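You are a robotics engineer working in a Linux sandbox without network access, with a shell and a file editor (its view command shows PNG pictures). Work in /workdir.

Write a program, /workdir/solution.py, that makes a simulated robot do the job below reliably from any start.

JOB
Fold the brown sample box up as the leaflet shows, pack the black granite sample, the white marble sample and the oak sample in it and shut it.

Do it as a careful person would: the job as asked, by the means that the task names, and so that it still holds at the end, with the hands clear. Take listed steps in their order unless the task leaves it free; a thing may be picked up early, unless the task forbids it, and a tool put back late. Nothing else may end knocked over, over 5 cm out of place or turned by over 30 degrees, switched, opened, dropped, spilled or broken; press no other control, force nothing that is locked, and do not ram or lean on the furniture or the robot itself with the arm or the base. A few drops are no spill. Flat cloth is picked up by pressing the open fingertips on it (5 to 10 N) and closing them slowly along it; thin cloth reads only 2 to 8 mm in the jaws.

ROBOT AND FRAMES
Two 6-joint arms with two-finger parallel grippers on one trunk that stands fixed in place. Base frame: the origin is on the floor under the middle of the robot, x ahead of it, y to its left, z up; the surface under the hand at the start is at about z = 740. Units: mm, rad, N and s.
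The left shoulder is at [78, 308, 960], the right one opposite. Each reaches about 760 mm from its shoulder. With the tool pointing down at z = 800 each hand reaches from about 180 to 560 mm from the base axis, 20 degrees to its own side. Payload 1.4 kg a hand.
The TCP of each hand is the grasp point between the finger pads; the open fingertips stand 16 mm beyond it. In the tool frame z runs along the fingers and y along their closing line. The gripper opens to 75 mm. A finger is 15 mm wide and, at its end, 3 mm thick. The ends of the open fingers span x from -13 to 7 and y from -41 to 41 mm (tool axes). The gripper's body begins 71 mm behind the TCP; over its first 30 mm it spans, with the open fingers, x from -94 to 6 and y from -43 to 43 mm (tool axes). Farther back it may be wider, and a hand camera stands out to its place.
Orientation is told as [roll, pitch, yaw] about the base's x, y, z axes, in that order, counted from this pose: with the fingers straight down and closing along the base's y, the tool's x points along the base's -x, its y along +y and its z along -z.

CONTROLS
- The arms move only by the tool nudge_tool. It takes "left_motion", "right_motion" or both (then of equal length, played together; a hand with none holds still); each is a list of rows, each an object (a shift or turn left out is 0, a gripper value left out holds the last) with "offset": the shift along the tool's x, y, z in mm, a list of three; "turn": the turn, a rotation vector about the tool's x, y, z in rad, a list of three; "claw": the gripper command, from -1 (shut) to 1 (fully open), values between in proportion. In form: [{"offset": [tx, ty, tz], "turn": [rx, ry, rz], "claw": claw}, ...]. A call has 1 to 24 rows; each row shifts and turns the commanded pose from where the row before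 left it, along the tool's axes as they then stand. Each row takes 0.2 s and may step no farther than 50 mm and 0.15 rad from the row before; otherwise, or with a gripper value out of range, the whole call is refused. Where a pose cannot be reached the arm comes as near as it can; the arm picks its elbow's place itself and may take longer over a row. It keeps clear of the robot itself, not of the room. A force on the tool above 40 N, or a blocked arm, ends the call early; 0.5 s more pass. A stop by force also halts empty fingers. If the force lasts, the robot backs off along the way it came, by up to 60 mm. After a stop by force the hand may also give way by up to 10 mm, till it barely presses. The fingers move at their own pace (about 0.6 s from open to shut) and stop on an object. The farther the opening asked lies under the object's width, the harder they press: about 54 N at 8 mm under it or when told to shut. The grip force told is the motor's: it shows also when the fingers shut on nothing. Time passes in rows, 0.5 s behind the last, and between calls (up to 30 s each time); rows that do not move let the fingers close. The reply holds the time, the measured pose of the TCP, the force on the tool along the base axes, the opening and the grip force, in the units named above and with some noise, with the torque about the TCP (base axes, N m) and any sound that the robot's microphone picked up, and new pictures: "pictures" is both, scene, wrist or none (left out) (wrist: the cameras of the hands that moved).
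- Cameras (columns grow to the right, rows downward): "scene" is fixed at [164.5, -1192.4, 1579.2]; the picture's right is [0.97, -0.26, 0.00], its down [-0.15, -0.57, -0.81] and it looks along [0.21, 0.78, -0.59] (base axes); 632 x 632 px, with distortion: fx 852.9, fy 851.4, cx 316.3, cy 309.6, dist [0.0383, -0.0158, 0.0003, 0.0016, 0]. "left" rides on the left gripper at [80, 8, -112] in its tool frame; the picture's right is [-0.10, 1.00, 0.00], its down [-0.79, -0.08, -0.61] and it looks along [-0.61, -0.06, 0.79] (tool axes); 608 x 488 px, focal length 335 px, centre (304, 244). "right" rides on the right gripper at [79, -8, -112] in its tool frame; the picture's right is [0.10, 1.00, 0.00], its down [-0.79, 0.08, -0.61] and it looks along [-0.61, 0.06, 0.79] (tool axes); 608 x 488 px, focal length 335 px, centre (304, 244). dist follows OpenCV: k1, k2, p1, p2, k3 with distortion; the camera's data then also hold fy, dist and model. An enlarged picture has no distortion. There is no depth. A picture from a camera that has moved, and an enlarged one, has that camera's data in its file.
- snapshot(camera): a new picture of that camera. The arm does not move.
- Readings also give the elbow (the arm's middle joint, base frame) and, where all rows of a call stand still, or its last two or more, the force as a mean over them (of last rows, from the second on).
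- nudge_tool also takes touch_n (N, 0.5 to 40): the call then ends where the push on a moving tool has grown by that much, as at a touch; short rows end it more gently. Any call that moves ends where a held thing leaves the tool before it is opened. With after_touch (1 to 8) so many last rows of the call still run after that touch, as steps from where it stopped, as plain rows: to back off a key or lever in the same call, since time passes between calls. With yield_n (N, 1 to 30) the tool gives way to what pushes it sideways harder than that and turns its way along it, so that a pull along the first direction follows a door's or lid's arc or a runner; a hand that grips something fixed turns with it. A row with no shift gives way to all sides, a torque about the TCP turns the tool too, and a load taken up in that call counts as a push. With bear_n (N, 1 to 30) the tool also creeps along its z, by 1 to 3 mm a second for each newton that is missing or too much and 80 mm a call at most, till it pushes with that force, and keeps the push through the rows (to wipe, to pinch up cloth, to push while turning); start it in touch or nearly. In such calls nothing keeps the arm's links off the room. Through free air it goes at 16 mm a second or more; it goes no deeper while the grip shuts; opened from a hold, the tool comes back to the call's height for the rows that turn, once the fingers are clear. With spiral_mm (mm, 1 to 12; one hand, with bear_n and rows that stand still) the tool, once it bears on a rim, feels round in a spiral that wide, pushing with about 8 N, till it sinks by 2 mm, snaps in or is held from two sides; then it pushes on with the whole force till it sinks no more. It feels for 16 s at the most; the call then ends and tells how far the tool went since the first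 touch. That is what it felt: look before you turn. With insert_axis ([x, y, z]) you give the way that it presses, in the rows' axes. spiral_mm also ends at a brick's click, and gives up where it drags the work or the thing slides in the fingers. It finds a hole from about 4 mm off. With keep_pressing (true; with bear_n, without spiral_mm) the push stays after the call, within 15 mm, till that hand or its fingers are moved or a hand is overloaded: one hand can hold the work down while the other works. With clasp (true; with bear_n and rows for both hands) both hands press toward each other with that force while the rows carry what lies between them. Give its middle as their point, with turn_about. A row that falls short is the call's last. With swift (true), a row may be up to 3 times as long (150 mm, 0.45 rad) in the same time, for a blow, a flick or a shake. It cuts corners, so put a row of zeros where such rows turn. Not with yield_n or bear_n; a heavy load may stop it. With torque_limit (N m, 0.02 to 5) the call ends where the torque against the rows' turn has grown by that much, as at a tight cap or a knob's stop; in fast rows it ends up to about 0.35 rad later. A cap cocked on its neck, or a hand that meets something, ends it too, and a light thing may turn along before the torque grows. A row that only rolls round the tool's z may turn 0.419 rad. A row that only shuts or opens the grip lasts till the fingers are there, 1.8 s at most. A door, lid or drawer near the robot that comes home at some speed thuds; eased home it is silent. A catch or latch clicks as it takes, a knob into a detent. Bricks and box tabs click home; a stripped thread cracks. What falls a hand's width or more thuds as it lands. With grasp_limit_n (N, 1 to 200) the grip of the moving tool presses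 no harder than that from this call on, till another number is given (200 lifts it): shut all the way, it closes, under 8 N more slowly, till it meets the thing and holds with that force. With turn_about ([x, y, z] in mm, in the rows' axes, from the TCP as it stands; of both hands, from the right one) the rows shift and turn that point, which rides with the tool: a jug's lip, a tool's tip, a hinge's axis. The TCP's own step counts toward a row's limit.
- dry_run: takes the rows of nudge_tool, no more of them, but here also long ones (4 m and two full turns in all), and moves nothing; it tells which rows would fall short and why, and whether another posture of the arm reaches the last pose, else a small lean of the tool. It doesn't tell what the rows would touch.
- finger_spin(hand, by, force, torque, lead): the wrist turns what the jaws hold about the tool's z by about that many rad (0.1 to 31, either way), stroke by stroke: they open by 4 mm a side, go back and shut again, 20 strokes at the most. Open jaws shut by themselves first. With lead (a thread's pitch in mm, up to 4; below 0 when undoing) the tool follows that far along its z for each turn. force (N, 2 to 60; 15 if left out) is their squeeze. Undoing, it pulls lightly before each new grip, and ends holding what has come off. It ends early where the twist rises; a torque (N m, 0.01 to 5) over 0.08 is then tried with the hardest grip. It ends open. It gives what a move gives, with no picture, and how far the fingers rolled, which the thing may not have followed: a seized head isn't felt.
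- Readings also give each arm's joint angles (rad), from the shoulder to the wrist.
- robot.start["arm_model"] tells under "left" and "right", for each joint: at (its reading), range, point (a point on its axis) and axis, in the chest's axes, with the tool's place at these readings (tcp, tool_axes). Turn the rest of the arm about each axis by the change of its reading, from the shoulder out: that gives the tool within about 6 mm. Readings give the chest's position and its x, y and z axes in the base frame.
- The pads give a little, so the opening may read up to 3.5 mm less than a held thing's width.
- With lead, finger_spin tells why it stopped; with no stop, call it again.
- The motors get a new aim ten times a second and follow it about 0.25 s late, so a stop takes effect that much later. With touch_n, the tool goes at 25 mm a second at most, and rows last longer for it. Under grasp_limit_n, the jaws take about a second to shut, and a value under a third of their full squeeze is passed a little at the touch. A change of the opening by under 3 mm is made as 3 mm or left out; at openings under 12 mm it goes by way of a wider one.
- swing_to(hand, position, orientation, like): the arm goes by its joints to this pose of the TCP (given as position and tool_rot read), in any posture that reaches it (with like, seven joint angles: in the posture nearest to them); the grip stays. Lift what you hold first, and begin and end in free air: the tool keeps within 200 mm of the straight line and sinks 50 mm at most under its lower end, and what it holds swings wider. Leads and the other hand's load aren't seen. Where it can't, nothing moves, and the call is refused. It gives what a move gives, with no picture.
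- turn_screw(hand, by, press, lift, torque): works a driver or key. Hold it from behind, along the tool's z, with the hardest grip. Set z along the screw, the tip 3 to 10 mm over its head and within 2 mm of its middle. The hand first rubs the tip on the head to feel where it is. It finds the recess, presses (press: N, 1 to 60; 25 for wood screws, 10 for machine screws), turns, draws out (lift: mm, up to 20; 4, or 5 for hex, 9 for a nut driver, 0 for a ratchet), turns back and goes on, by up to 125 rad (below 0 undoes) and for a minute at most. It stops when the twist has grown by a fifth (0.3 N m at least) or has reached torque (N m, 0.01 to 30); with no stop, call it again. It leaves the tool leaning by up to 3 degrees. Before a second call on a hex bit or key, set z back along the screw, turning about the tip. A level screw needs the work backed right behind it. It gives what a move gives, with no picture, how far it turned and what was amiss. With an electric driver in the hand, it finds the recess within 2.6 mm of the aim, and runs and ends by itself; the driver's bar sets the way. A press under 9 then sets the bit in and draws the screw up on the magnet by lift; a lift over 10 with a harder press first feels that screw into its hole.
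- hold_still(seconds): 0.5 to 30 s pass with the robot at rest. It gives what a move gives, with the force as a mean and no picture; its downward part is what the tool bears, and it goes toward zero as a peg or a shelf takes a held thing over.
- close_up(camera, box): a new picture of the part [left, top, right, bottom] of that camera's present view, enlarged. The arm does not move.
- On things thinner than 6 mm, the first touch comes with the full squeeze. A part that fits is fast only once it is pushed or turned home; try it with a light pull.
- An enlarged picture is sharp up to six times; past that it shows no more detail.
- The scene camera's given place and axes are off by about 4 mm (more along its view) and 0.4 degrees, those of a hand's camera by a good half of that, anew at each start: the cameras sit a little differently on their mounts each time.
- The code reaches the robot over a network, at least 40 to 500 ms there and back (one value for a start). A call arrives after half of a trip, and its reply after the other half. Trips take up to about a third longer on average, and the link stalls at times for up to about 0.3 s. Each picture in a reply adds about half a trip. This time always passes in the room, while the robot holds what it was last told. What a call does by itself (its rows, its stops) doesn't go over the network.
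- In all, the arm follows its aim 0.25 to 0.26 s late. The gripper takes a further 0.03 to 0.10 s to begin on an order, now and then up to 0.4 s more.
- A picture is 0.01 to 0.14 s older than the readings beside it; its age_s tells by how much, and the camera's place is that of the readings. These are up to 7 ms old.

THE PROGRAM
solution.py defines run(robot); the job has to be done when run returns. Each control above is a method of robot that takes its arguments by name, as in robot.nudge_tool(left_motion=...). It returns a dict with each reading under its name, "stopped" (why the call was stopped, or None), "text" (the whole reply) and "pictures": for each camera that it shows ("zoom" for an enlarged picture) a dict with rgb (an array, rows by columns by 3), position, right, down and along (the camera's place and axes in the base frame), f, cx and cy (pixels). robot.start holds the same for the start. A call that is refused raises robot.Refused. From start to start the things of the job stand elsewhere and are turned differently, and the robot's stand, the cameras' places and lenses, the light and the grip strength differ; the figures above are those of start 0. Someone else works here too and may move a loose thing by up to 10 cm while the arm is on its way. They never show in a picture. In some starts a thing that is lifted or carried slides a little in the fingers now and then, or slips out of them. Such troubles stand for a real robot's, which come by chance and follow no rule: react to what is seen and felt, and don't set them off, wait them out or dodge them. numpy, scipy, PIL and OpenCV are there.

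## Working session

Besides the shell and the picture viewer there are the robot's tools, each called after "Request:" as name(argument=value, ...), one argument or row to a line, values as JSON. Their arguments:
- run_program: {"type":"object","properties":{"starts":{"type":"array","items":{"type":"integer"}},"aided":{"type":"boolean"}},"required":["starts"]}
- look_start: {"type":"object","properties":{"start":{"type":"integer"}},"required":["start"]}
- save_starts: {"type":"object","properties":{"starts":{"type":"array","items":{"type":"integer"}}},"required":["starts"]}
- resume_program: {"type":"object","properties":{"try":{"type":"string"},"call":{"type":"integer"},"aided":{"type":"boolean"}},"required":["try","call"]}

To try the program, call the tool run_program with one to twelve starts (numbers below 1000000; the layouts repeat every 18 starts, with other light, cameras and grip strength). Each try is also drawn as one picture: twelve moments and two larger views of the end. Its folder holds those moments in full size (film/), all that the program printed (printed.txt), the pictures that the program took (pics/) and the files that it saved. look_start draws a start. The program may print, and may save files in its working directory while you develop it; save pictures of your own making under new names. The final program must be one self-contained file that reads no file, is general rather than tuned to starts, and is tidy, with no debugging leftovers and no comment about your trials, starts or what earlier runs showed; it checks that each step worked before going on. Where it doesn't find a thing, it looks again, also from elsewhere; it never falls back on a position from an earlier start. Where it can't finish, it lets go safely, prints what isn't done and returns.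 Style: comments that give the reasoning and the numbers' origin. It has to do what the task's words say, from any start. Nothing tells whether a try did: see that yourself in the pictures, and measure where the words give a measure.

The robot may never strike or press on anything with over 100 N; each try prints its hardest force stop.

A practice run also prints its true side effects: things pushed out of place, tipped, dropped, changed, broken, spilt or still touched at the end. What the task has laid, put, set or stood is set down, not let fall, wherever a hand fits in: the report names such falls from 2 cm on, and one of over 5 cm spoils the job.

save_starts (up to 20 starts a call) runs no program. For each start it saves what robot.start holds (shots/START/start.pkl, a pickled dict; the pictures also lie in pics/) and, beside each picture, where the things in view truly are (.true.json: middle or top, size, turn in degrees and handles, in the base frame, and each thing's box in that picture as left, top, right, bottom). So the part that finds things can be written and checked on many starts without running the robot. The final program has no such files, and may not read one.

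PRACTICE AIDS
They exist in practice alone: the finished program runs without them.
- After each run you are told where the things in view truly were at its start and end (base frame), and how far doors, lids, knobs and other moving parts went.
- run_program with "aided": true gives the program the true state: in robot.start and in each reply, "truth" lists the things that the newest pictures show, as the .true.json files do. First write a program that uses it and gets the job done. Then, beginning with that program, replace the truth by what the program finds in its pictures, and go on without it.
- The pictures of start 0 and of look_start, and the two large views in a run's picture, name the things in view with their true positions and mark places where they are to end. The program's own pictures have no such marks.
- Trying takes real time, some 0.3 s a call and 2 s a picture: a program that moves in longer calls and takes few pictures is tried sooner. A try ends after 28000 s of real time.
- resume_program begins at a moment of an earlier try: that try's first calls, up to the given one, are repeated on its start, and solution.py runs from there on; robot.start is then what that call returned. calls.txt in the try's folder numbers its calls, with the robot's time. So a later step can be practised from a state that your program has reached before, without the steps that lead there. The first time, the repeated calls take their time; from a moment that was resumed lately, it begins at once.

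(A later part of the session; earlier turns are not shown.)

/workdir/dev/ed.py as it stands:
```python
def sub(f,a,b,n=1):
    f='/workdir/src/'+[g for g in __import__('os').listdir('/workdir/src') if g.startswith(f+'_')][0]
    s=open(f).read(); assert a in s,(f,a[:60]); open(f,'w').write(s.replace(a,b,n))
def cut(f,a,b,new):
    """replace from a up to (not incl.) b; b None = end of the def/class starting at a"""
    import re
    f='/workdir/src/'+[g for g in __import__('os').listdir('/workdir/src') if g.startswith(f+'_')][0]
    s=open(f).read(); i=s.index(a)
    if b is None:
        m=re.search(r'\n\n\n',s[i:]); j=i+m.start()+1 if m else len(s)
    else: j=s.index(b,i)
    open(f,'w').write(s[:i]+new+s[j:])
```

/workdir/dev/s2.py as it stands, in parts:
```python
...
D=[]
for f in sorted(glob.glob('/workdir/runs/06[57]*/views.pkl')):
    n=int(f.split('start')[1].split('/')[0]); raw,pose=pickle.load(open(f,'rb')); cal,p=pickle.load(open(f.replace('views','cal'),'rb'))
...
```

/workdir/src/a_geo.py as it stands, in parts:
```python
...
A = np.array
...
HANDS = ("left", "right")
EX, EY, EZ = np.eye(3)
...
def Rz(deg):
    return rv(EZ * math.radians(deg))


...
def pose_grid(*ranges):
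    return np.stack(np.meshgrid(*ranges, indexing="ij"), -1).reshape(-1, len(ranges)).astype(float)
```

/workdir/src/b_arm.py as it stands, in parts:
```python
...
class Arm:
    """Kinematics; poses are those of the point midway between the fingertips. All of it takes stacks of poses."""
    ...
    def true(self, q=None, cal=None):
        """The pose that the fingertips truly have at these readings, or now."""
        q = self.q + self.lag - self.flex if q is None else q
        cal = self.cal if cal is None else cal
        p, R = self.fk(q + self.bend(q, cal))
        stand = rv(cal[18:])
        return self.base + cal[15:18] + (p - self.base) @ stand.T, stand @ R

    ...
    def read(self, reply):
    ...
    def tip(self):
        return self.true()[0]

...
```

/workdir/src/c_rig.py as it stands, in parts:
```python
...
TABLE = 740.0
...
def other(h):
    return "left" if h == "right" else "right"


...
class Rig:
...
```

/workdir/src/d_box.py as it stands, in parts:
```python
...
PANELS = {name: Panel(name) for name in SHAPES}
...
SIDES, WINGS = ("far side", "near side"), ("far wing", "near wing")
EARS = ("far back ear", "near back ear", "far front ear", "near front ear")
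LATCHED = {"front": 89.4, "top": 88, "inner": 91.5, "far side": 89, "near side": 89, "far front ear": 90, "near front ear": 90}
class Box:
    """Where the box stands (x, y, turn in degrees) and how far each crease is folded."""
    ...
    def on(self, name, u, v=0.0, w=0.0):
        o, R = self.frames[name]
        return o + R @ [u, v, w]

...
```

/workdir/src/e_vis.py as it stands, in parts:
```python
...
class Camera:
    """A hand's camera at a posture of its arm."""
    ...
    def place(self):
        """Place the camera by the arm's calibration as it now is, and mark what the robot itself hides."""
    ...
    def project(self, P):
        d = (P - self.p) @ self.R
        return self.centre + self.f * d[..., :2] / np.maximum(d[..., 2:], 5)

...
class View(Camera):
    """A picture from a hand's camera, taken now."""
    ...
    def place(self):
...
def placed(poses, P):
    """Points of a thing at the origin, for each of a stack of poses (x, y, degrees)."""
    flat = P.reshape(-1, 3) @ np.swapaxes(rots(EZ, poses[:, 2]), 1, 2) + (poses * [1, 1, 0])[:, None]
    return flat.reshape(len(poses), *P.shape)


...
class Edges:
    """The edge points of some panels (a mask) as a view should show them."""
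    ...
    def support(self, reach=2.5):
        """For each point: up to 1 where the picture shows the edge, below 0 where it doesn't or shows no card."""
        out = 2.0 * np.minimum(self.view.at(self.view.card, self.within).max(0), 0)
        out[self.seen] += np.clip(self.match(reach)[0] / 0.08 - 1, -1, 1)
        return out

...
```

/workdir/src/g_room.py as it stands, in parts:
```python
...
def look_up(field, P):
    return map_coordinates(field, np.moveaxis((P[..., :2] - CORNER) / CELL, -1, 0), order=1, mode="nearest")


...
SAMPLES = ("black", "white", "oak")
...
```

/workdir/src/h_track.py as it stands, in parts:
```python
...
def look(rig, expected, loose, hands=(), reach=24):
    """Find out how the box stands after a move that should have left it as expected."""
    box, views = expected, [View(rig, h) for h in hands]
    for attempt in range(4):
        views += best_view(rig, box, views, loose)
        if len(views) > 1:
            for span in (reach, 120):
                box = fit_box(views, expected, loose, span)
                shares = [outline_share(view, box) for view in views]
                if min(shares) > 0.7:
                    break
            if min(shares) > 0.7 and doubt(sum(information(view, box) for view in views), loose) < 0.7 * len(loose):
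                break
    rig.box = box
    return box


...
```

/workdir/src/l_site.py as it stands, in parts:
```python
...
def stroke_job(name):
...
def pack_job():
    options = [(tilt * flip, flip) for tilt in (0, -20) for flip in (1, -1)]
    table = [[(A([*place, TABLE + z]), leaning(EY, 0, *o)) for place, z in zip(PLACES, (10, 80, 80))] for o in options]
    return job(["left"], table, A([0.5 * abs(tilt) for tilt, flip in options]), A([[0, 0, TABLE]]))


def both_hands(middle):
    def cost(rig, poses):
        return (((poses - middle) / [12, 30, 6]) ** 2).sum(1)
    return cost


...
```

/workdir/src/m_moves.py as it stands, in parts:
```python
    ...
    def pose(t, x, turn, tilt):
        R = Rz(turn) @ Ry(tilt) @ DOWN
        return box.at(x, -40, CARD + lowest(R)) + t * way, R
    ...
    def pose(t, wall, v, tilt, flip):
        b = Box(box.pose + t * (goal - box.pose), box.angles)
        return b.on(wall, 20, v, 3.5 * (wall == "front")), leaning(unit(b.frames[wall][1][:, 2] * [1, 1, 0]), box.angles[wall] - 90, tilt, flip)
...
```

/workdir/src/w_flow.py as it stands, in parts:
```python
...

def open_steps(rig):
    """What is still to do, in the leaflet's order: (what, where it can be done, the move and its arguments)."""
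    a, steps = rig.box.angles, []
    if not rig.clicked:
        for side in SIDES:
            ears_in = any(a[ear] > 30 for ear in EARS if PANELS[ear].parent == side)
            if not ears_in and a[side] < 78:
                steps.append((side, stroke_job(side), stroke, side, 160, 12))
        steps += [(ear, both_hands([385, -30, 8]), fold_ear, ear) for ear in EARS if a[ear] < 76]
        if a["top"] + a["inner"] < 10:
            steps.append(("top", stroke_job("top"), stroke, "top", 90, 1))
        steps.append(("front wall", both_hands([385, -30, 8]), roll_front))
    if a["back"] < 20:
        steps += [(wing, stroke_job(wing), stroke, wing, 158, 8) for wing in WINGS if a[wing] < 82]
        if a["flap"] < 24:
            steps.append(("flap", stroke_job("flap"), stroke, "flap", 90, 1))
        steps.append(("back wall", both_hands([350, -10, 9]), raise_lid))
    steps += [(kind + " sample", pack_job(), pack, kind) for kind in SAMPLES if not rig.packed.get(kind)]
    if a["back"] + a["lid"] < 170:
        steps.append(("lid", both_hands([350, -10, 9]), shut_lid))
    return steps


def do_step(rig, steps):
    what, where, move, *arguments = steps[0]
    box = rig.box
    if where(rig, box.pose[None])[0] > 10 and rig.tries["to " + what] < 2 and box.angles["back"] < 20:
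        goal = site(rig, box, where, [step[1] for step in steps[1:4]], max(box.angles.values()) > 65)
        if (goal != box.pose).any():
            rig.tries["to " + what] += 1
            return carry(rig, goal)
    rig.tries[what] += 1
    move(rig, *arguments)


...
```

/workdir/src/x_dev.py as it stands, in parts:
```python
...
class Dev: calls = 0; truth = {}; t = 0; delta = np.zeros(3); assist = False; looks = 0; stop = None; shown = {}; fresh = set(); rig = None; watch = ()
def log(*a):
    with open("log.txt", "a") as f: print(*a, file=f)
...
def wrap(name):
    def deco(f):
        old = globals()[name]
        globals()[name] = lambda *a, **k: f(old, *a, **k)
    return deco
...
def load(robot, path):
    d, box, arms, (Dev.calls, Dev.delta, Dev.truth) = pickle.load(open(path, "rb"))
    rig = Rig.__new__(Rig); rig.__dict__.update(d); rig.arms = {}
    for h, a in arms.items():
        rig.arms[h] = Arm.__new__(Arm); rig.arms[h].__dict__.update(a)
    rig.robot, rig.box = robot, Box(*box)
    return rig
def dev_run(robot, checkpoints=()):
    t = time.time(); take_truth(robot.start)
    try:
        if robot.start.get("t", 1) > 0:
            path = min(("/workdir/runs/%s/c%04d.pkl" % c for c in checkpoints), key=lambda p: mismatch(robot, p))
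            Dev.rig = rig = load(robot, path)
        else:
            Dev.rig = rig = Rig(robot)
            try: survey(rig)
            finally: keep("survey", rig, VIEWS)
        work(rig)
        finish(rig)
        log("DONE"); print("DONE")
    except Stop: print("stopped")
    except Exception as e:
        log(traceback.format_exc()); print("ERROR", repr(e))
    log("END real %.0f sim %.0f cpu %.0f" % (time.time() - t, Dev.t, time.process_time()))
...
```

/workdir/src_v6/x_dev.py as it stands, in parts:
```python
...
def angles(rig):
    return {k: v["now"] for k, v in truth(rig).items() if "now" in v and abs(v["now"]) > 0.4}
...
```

```bash
cd /workdir && cat > dev/lib.py <<'E'
import glob,os,sys
os.makedirs('/tmp/smoke',exist_ok=True); os.chdir('/tmp/smoke')
_src=''.join(open(f).read() for f in sorted(glob.glob('/workdir/src/[a-%s]_*.py'%globals().get('UPTO','w'))))
open('/tmp/smoke/all.py','w').write(_src)
exec(compile(_src,'/tmp/smoke/all.py','exec'))
import json,time,pickle
np.set_printoptions(precision=1, suppress=True, linewidth=200)
ABBR = {n: "".join(w[0] for w in n.split()) if " " in n else n for n in PANELS}
def brief(d, lim=1.5): return " ".join("%s%.0f" % (ABBR[k], v) for k, v in d.items() if abs(v) > lim)
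class FakeRobot:
    class Refused(Exception): pass
    def __init__(s,n): s.start=pickle.load(open(f'/workdir/shots/{n%36}/start.pkl','rb'))
def make_views(rig,raw):
    out=[]
    for d in raw:
        v=View.__new__(View); v.__dict__.update(d); v.rgb=cv2.imdecode(d['png'],1); v.arm,v.mate=rig.arms[d['h']],rig.arms[other(d['h'])]; v.place(); out.append(v)
    return out
def start_truth(n): return {t['name']:t for m in (n%18,n%18+18) for f in glob.glob(f'/workdir/shots/{m}/pics/*.true.json') for t in json.load(open(f))['things']}
def overlay(v,box):
    im=v.rgb.copy(); im[v.open==0]=im[v.open==0]//2+A([0,0,60],np.uint8)
    e=Edges(v,box); s=e.support()
    for uv,k,ok,b in zip(e.uv,s,e.seen,e.backed):
        if (ok or k<0) and np.abs(uv).max()<2000: cv2.circle(im,((uv-.5)*8).astype(int),12,((0,0,255) if b else (0,255,0)) if k>0 else (255,0,0),-1,cv2.LINE_AA,3)
    return im
def sheet(ims,cols=4,w=400,name='/workdir/dev/a.png'):
    ims=[cv2.resize(i,(w,w*ims[0].shape[0]//ims[0].shape[1]),interpolation=cv2.INTER_AREA) for i in ims]
    while len(ims)%cols: ims.append(ims[0]*0)
    cv2.imwrite(name,np.vstack([np.hstack(ims[i:i+cols]) for i in range(0,len(ims),cols)])[...,::-1])
def surveys():
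    for f in sorted(glob.glob('/workdir/runs/06[57]*/views.pkl')):
        n=int(f.split('start')[1].split('/')[0]); raw,pose=pickle.load(open(f,'rb')); cal,p=pickle.load(open(f.replace('views','cal'),'rb'))
        rig=Rig(FakeRobot(n))
        for h in HANDS: rig.arms[h].cal,rig.arms[h].cast=cal[h]
        yield n,rig,make_views(rig,raw),Box(p)
def ckpt(path):
    d, box, arms, dev = pickle.load(open(path, "rb"))
    rig = Rig.__new__(Rig); rig.__dict__.update(d); rig.arms = {}
    for h, a in arms.items():
        rig.arms[h] = Arm.__new__(Arm); rig.arms[h].__dict__.update(a)
    rig.box = Box(*box); rig.robot=FakeRobot(0)
    return rig
def kept(path):
    d=pickle.load(open(path,'rb')); c=sorted(glob.glob(os.path.dirname(path)+'/c*.pkl'))
    rig=ckpt(c[0]) if c else Rig(FakeRobot(int(path.split('start')[1].split('/')[0])))
    for h in HANDS: rig.arms[h].cal,rig.arms[h].cast=d['cal'][h]
    return rig,make_views(rig,d['views']),d
def runs(pat): return sorted(glob.glob('/workdir/runs/'+pat))
E
cat > dev/smoke.py <<'E'
# kinematic smoke test: perfect tracking, drawn pictures, every move does what is expected
UPTO='x'
exec(open('/workdir/dev/lib.py').read())
os.system('rm -f /tmp/smoke/log.txt /tmp/smoke/*.pkl')
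n=int(sys.argv[1]); T=start_truth(n); b=T['brown sample box']
W=dict(box=Box([*b['centre'][:2],b['yaw']%360-180]))
S={k:A([*t['centre'],t['yaw']]) for k in SAMPLES for m,t in T.items() if m.startswith(k)}
def render(rig,h):
    c=Camera(rig,h,rig.arms[h].q+rig.arms[h].lag); im=np.full((*c.open.shape,3),(120,128,120),np.uint8); box=W['box']
    def poly(P,col,edge=False):
        uv=cv2.convexHull(((c.project(P)-.5)*8).astype(np.int32)); cv2.fillConvexPoly(im,uv,col,cv2.LINE_AA,3)
        if edge: cv2.polylines(im,[uv],True,(120,90,60),1,cv2.LINE_AA,3)
    t=T['sample board']; poly(pose_grid((-50,50),(-130,130),(-6,6))@Rz(t['yaw']).T+t['centre'],(200,165,120))
    for name in sorted(PANELS,key=lambda m:box.on(m,PANELS[m].length/2)[2]): poly(A([box.on(name,*p) for p in PANELS[name].outline]),(200,158,110),abs(box.angles[name])>5)
    for k,col in zip(SAMPLES,((30,30,30),(220,215,220),(200,135,75))):
        if box.angles['lid']<60: poly(pose_grid((-30,30),(-25,25),(-10,10))@Rz(S[k][3]).T+S[k][:3],col)
    return im
def _call(self,name,**kw):
    for a in self.arms.values(): a.q=a.aim.copy(); a.width=max((a.claw+1)*37.5,W.get('held',0))
    if any(a.push is not None and a.push[2]<-24 for a in self.arms.values()): self.clicked=True
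    return dict(stopped=None,text='t:',pictures={kw['camera']:dict(rgb=render(self,kw['camera']))} if name=='snapshot' else {},t=Dev.t+.8+.2*max([len(v) for k,v in kw.items() if 'motion' in k and name!='dry_run']+[0]))
@wrap('look')
def _(old,rig,expected,*a,**k):
    W['box']=expected; return old(rig,expected,*a,**k)
@wrap('pack')
def _(old,rig,kind):
    W['held']=49.5
    try: return old(rig,kind)
    finally: W['held']=0
@wrap('withdraw')
def _(old,rig,h,*a):
    p=rig.arms[h].tip()
    if W.get('held') and np.linalg.norm(p-W['box'].o)<70 and p[2]<760:
        k=[k for k in SAMPLES if S[k][2]>760][0]; S[k]=A([*p[:2],753,W['box'].pose[2]])
    return old(rig,h,*a)
dev_run(FakeRobot(n))
E
time python3 dev/smoke.py 16; grep -v '^     ' /tmp/smoke/log.txt | cut -c1-150 | tail -70
```

```text
DONE
    glance r [ 0.5  0.6 -0. ] 0.99
  look 396 rl [0.99, 0.99] [339.8 -32.    7.9] fw84 | err None  cpu0.5
STEP near wing call 396 t715
    choose right 0 [  0.   0.   1. -44.]
    glance r [-1.  -1.6  0.1] 0.99
  look 409 rl [0.99, 0.95] [337.6 -32.9   7.9] nw15 | err None  cpu0.5
STEP near wing call 409 t743
    choose right 1 [  0.   0.  -1. -44.]
    glance r [ 0.6 -0.6  0.1] 0.99
  look 422 rl [0.98, 0.95] [338.  -32.7   7.8] nw42 | err None  cpu0.6
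STEP far wing call 422 t770
    choose right 0 [  0.   0.   1. -44.]
    glance r [ 1.2 -0.4  0.1] 0.98
  look 436 rl [0.99, 0.98] [338.5 -32.8   8.1] fw84 | err None  cpu0.6
STEP near wing call 436 t795
    choose right 9 [  0.   0.  -1. -44.]
    glance r [-0.5  0.1 -0.2] 0.99
  look 448 rl [0.99, 0.97] [338.8 -33.    7.7] nw86 | err None  cpu0.5
STEP far wing call 448 t815
    choose right 0 [  0.   0.   1. -44.]
    glance r [-0.   0.5  0.1] 0.97
  look 462 rr [0.99, 0.98] [340.1 -33.1   7.9] fw84 | err None  cpu0.5
STEP flap call 462 t840
    choose right 0 [  0.   0.  -1. -44.]
    glance r [-0.5  0.2 -0.2] 0.99
  look 474 rl [0.98, 0.99] [338.6 -32.9   7.6] flap14 | err None  cpu0.4
STEP near wing call 474 t861
    choose right 9 [  0.   0.  -1. -44.]
    glance r [-1.   0.2  0.2] 0.99
  look 490 rr [0.98, 0.98] [337.1 -32.5   7.8] nw82 | err None  cpu0.5
STEP far wing call 490 t892
    choose right 0 [  0.   0.   1. -44.]
    glance r [ 1.3 -0.  -0.1] 0.99
  look 504 rr [0.99, 0.98] [339.1 -32.5   7.8] fw84 | err None  cpu0.5
STEP near wing call 504 t916
    choose right 10 [  0.   0.   1. -39.]
    glance r [-1.2 -1.1  0.1] 0.99
  look 519 rr [0.99, 0.98] [337.2 -34.2   7.8] nw84 | err None  cpu0.5
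STEP flap call 519 t947
    choose right 0 [  0.   0.  -1. -44.]
    glance r [ 0.3 -0.4 -0.1] 0.99
  look 531 rr [0.99, 0.99] [336.2 -35.9   7.9] flap41 | err None  cpu0.5
STEP far wing call 531 t970
    choose right 0 [  0.   0.   1. -44.]
    glance r [0.9 1.8 0. ] 0.99
  look 546 rr [0.99, 0.99] [338.2 -34.9   8. ] fw84 | err None  cpu0.5
STEP near wing call 546 t998
    choose right 10 [  0.   0.   1. -39.]
    glance r [-1.2 -0.6 -0. ] 0.99
  look 561 rr [0.98, 0.99] [336.2 -36.1   7.9] nw84 | err None  cpu0.5
STEP back wall call 561 t1029
    stance right 21
    glance r [ 0.1 -1.4  0.1] 0.74
  look 589 lr [0.96, 0.99] [335.6 -37.6   8. ] back39 lid6 flap49 | err None  cpu0.7
STEP black sample call 589 t1094
    choose left 0 (0, 0, 1, 0)
  sample black [380.  308.2  79.5] []
STEP white sample call 602 t1122
    choose left 0 (0, 0, 1, 0)
  sample white [464.  291.2  70.5] []
STEP oak sample call 614 t1143
    choose left 0 (0, 0, 1, 0)
  sample oak [545.2 270.4  79.5] []
STEP lid call 626 t1165
    choose right 0 (0, -1)
    choose left 0 (0, 1)
    glance l [1.2 0.2 0.3] 0.99
  look 647 lrr [0.99, 0.99, 0.92] [337.  -35.9   7.9] lid89 back88 flap62 | err None  cpu1.1
DONE
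END real 42 sim 1218 cpu 46
real	0m42.880s
user	0m44.787s
sys	0m0.975s
```

```bash
cd /workdir && cat > dev/map2.py <<'E'
exec(open('/workdir/dev/lib.py').read())
class Got(Exception): pass
C=[]
_st,_ch=stance,choose
def stance(*a,**k): r=_st(*a,**k); C.append(r[0]); return r
def choose(*a,**k): r=_ch(*a,**k); C.append(r[0]); return r
def reach(*a,**k): raise Got
def clear_of(*a): pass
rig=Rig(FakeRobot(0))
def cost(pose,ang,f,*a):
    rig.box=Box(pose,ang); C.clear()
    try: f(rig,*a)
    except Got: return min(99,sum(C))
sides=dict.fromkeys(SIDES,80); ears=sides|dict.fromkeys(EARS,85); lat=ears|LATCHED|dict.fromkeys(WINGS,88)
part=int(sys.argv[1])
ops={'ears':lambda p:max(cost(p,sides,fold_ear,e) for e in EARS)} if part==0 else {'roll':lambda p:cost(p,ears|{'top':8,'inner':8},roll_front),'raise':lambda p:cost(p,lat|{'flap':35},raise_lid),'shut':lambda p:cost(p,lat|{'flap':50,'back':40},shut_lid)}
for name,f in ops.items():
    print(name,'rows x 310..430; groups y -150,-75,0,75; theta -30..30')
    for x in (310,350,390,430):
        print(x,' | '.join(' '.join('%2d'%f([x,y,t]) for t in (-30,-15,0,15,30)) for y in (-150,-75,0,75)))
E
export OMP_NUM_THREADS=1 OPENBLAS_NUM_THREADS=1; (python3 dev/map2.py 0 > /tmp/m0 & python3 dev/map2.py 1 > /tmp/m1; wait); cat /tmp/m0 /tmp/m1
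```

```text
ears rows x 310..430; groups y -150,-75,0,75; theta -30..30
310 99 99 59 99 99 | 99 99 47 99 99 | 99 99 36 99 99 | 99 99 42 99 99
350 67 18 41 75 99 | 65 21 26 73 99 | 99 37 34 52 99 | 99 68 20 21 88
390 51 19 47 70 99 | 50 16 22 68 94 | 79 26 19 42 70 | 83 61 30 28 63
430 99 99 42 76 98 | 99 15 20 43 82 | 62 19 12 43 76 | 92 64 17 17 62
roll rows x 310..430; groups y -150,-75,0,75; theta -30..30
310 99 99 63 64 99 | 99 50 31 99 99 | 39 30 38 99 99 | 29 33 40 99 99
350 99 99 99 35 29 | 99 99 27 39 76 | 99 44 25 37 99 | 24 26 28 38 99
390 99 99 99 70 24 | 99 99 99 21 30 | 99 99 36 26 99 | 99 48 27 29 99
430 99 99 99 99 21 | 99 99 99 99 26 | 99 99 99 23 27 | 99 99 61 19 31
raise rows x 310..430; groups y -150,-75,0,75; theta -30..30
310 99 36 35 26 34 | 99 99 35 38 39 | 99 99 33 34 34 | 99 99 28 35 38
350 99 32 31 42 99 | 99 59 26 24 38 | 99 74 24 29 36 | 99 99 27 35 29
390 99 24 27 36 99 | 99 26 26 33 99 | 99 34 27 38 40 | 99 40 26 27 41
430 99 25 25 38 99 | 99 26 28 31 99 | 99 27 28 31 99 | 99 30 34 32 99
shut rows x 310..430; groups y -150,-75,0,75; theta -30..30
310 99  0  0  3 14 | 99  0  0  0  6 | 99  6  0  0  3 | 99  0  0  0  3
350  6  0  0  3 99 | 26  0  0  3  6 | 99  0  0  0  6 |  3  0  0  0  3
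390  6  3  0  6 99 |  6  0  0  3 54 |  0  0  0  0  6 |  0  0  0  3  6
430  6  3  3  6 99 |  6  0  0  6 99 |  3  0  0  3 99 |  3  0  3  3 99
```

```bash
cd /workdir && python3 - <<'E'
exec(open('/workdir/dev/ed.py').read())
cut('l','def both_hands(',None,'''def both_hands(x, y, turn, skew=0):
    """A job for two hands: the ranges of the box's pose in which stance() finds room for both arms."""
    def cost(rig, poses):
        lo, hi = A([x, y, turn]).T
        skewed = poses - skew * np.outer((poses - [350, 0, 0]) @ [0.25, -0.1, 0], EZ)
        feet = placed(poses, pose_grid((-65, 65), (-80, 80), [TABLE]))
        return np.abs(skewed - np.clip(skewed, lo, hi)) @ [1, 0.4, 3] + 3 * np.maximum(0, 10 - look_up(rig.firm, feet).min(1))
    return cost


EARS_JOB = both_hands((350, 425), (-100, 50), (-12, 5))
ROLL_JOB = both_hands((325, 430), (-80, 75), (-2, 9), skew=1)
LID_JOB = both_hands((310, 430), (-150, 75), (0, 14))
''')
cut('w','def open_steps(',None,'''def open_steps(rig):
    """What is still to do, in the leaflet's order: (what, where it can be done, the move and its arguments)."""
    a, steps = rig.box.angles, []
    if not rig.clicked:
        for side in SIDES:
            ears_in = any(a[ear] > 30 for ear in EARS if PANELS[ear].parent == side)
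            if not ears_in and a[side] < 78:
                steps.append((side, stroke_job(side), stroke, side, 160, 12))
        steps += [(ear, EARS_JOB, fold_ear, ear) for ear in EARS if a[ear] < 76]
        if a["top"] + a["inner"] < 10:
            steps.append(("top", stroke_job("top"), stroke, "top", 90, 1))
        steps.append(("front wall", ROLL_JOB, roll_front))
    if a["back"] < 20:
        steps += [(wing, stroke_job(wing), stroke, wing, 158, 8) for wing in WINGS if a[wing] < 82]
        if a["flap"] < 24:
            steps.append(("flap", stroke_job("flap"), stroke, "flap", 90, 1))
        steps.append(("back wall", lambda *at: LID_JOB(*at) + pack_job()(*at), raise_lid))
    steps += [(kind + " sample", pack_job(), pack, kind) for kind in SAMPLES if not rig.packed.get(kind)]
    if a["back"] + a["lid"] < 170:
        steps.append(("lid", LID_JOB, shut_lid))
    return steps
''')
sub('w','[step[1] for step in steps[1:4]]','list(dict.fromkeys(step[1] for step in steps))[1:4]')
sub('h','''    rig.box = box
    return box
''','''    rig.box = Box(box.pose, expected.angles | {name: box.angles[name] for name in loose})
    return rig.box
''')
E
export OMP_NUM_THREADS=1; python3 dev/smoke.py 14; grep -E 'site|FAIL|stance|END|Error' /tmp/smoke/log.txt | cut -c1-150 | tail -30; ./mk.sh
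```

```text
ERROR KeyError('sample board')
KeyError: 'sample board'
END real 0 sim 5 cpu 0
```

```bash
cd /workdir && sed -i "s/t=T\['sample board'\];/t=T.get('sample board',dict(yaw=S['white'][3],centre=S0-16*EZ));/; s/^def render/S0=S['white'][:3].copy()\ndef render/" dev/smoke.py; export OMP_NUM_THREADS=1; for n in 17 5; do python3 dev/smoke.py $n; grep -E 'site|FAIL|stance|END|Error' /tmp/smoke/log.txt | cut -c1-150 | tail -22; done
```

```text
DONE
  site [ 479.5 -120.9    8. ] [359.5 -60.9   8. ] [500, 0] [9, 9, 0]
  site [360.9 -61.9   7.6] [360.9 -61.9   7.6] [14, 14] [8, 0, 0]
  site [359.7 -60.8   7.6] [359.7 -60.8   7.6] [11, 11] [8, 0, 0]
    stance right 5
    stance right 1
    stance left 1
    stance left 53
    stance left 34
    stance right 34
END real 40 sim 984 cpu 40
DONE
  site [ 289.5 -107.7  -37. ] [ 369.5 -137.7   -7. ] [108, 0] [15, 0, 94]
  site [ 367.7 -143.4   -6.4] [ 367.7 -143.4   -6.4] [17, 17] [0, 95, 0]
    stance right 4
  site [ 368.7 -141.    -6.9] [ 368.7 -141.    -6.9] [16, 16] [0, 95, 0]
    stance right 3
  site [ 369.1 -141.3   -7.1] [ 369.1 -141.3   -7.1] [17, 17] [0, 97, 0]
    stance left 8
  site [ 370.3 -140.9   -7. ] [ 370.3 -140.9   -7. ] [16, 16] [0, 97, 0]
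    stance left 40
  site [ 370.5 -140.6   -6.4] [ 330.5 -140.6   16.1] [95, 24] [0, 0, 0]
  site [ 331.6 -139.8   16.1] [ 331.6 -139.8   16.1] [24, 24] [0, 0, 0]
    stance left 56
  site [ 329.2 -141.    16.1] [329.2 -51.    8.6] [506, 0] [0, 0, 0]
    stance right 38
END real 42 sim 944 cpu 41
```

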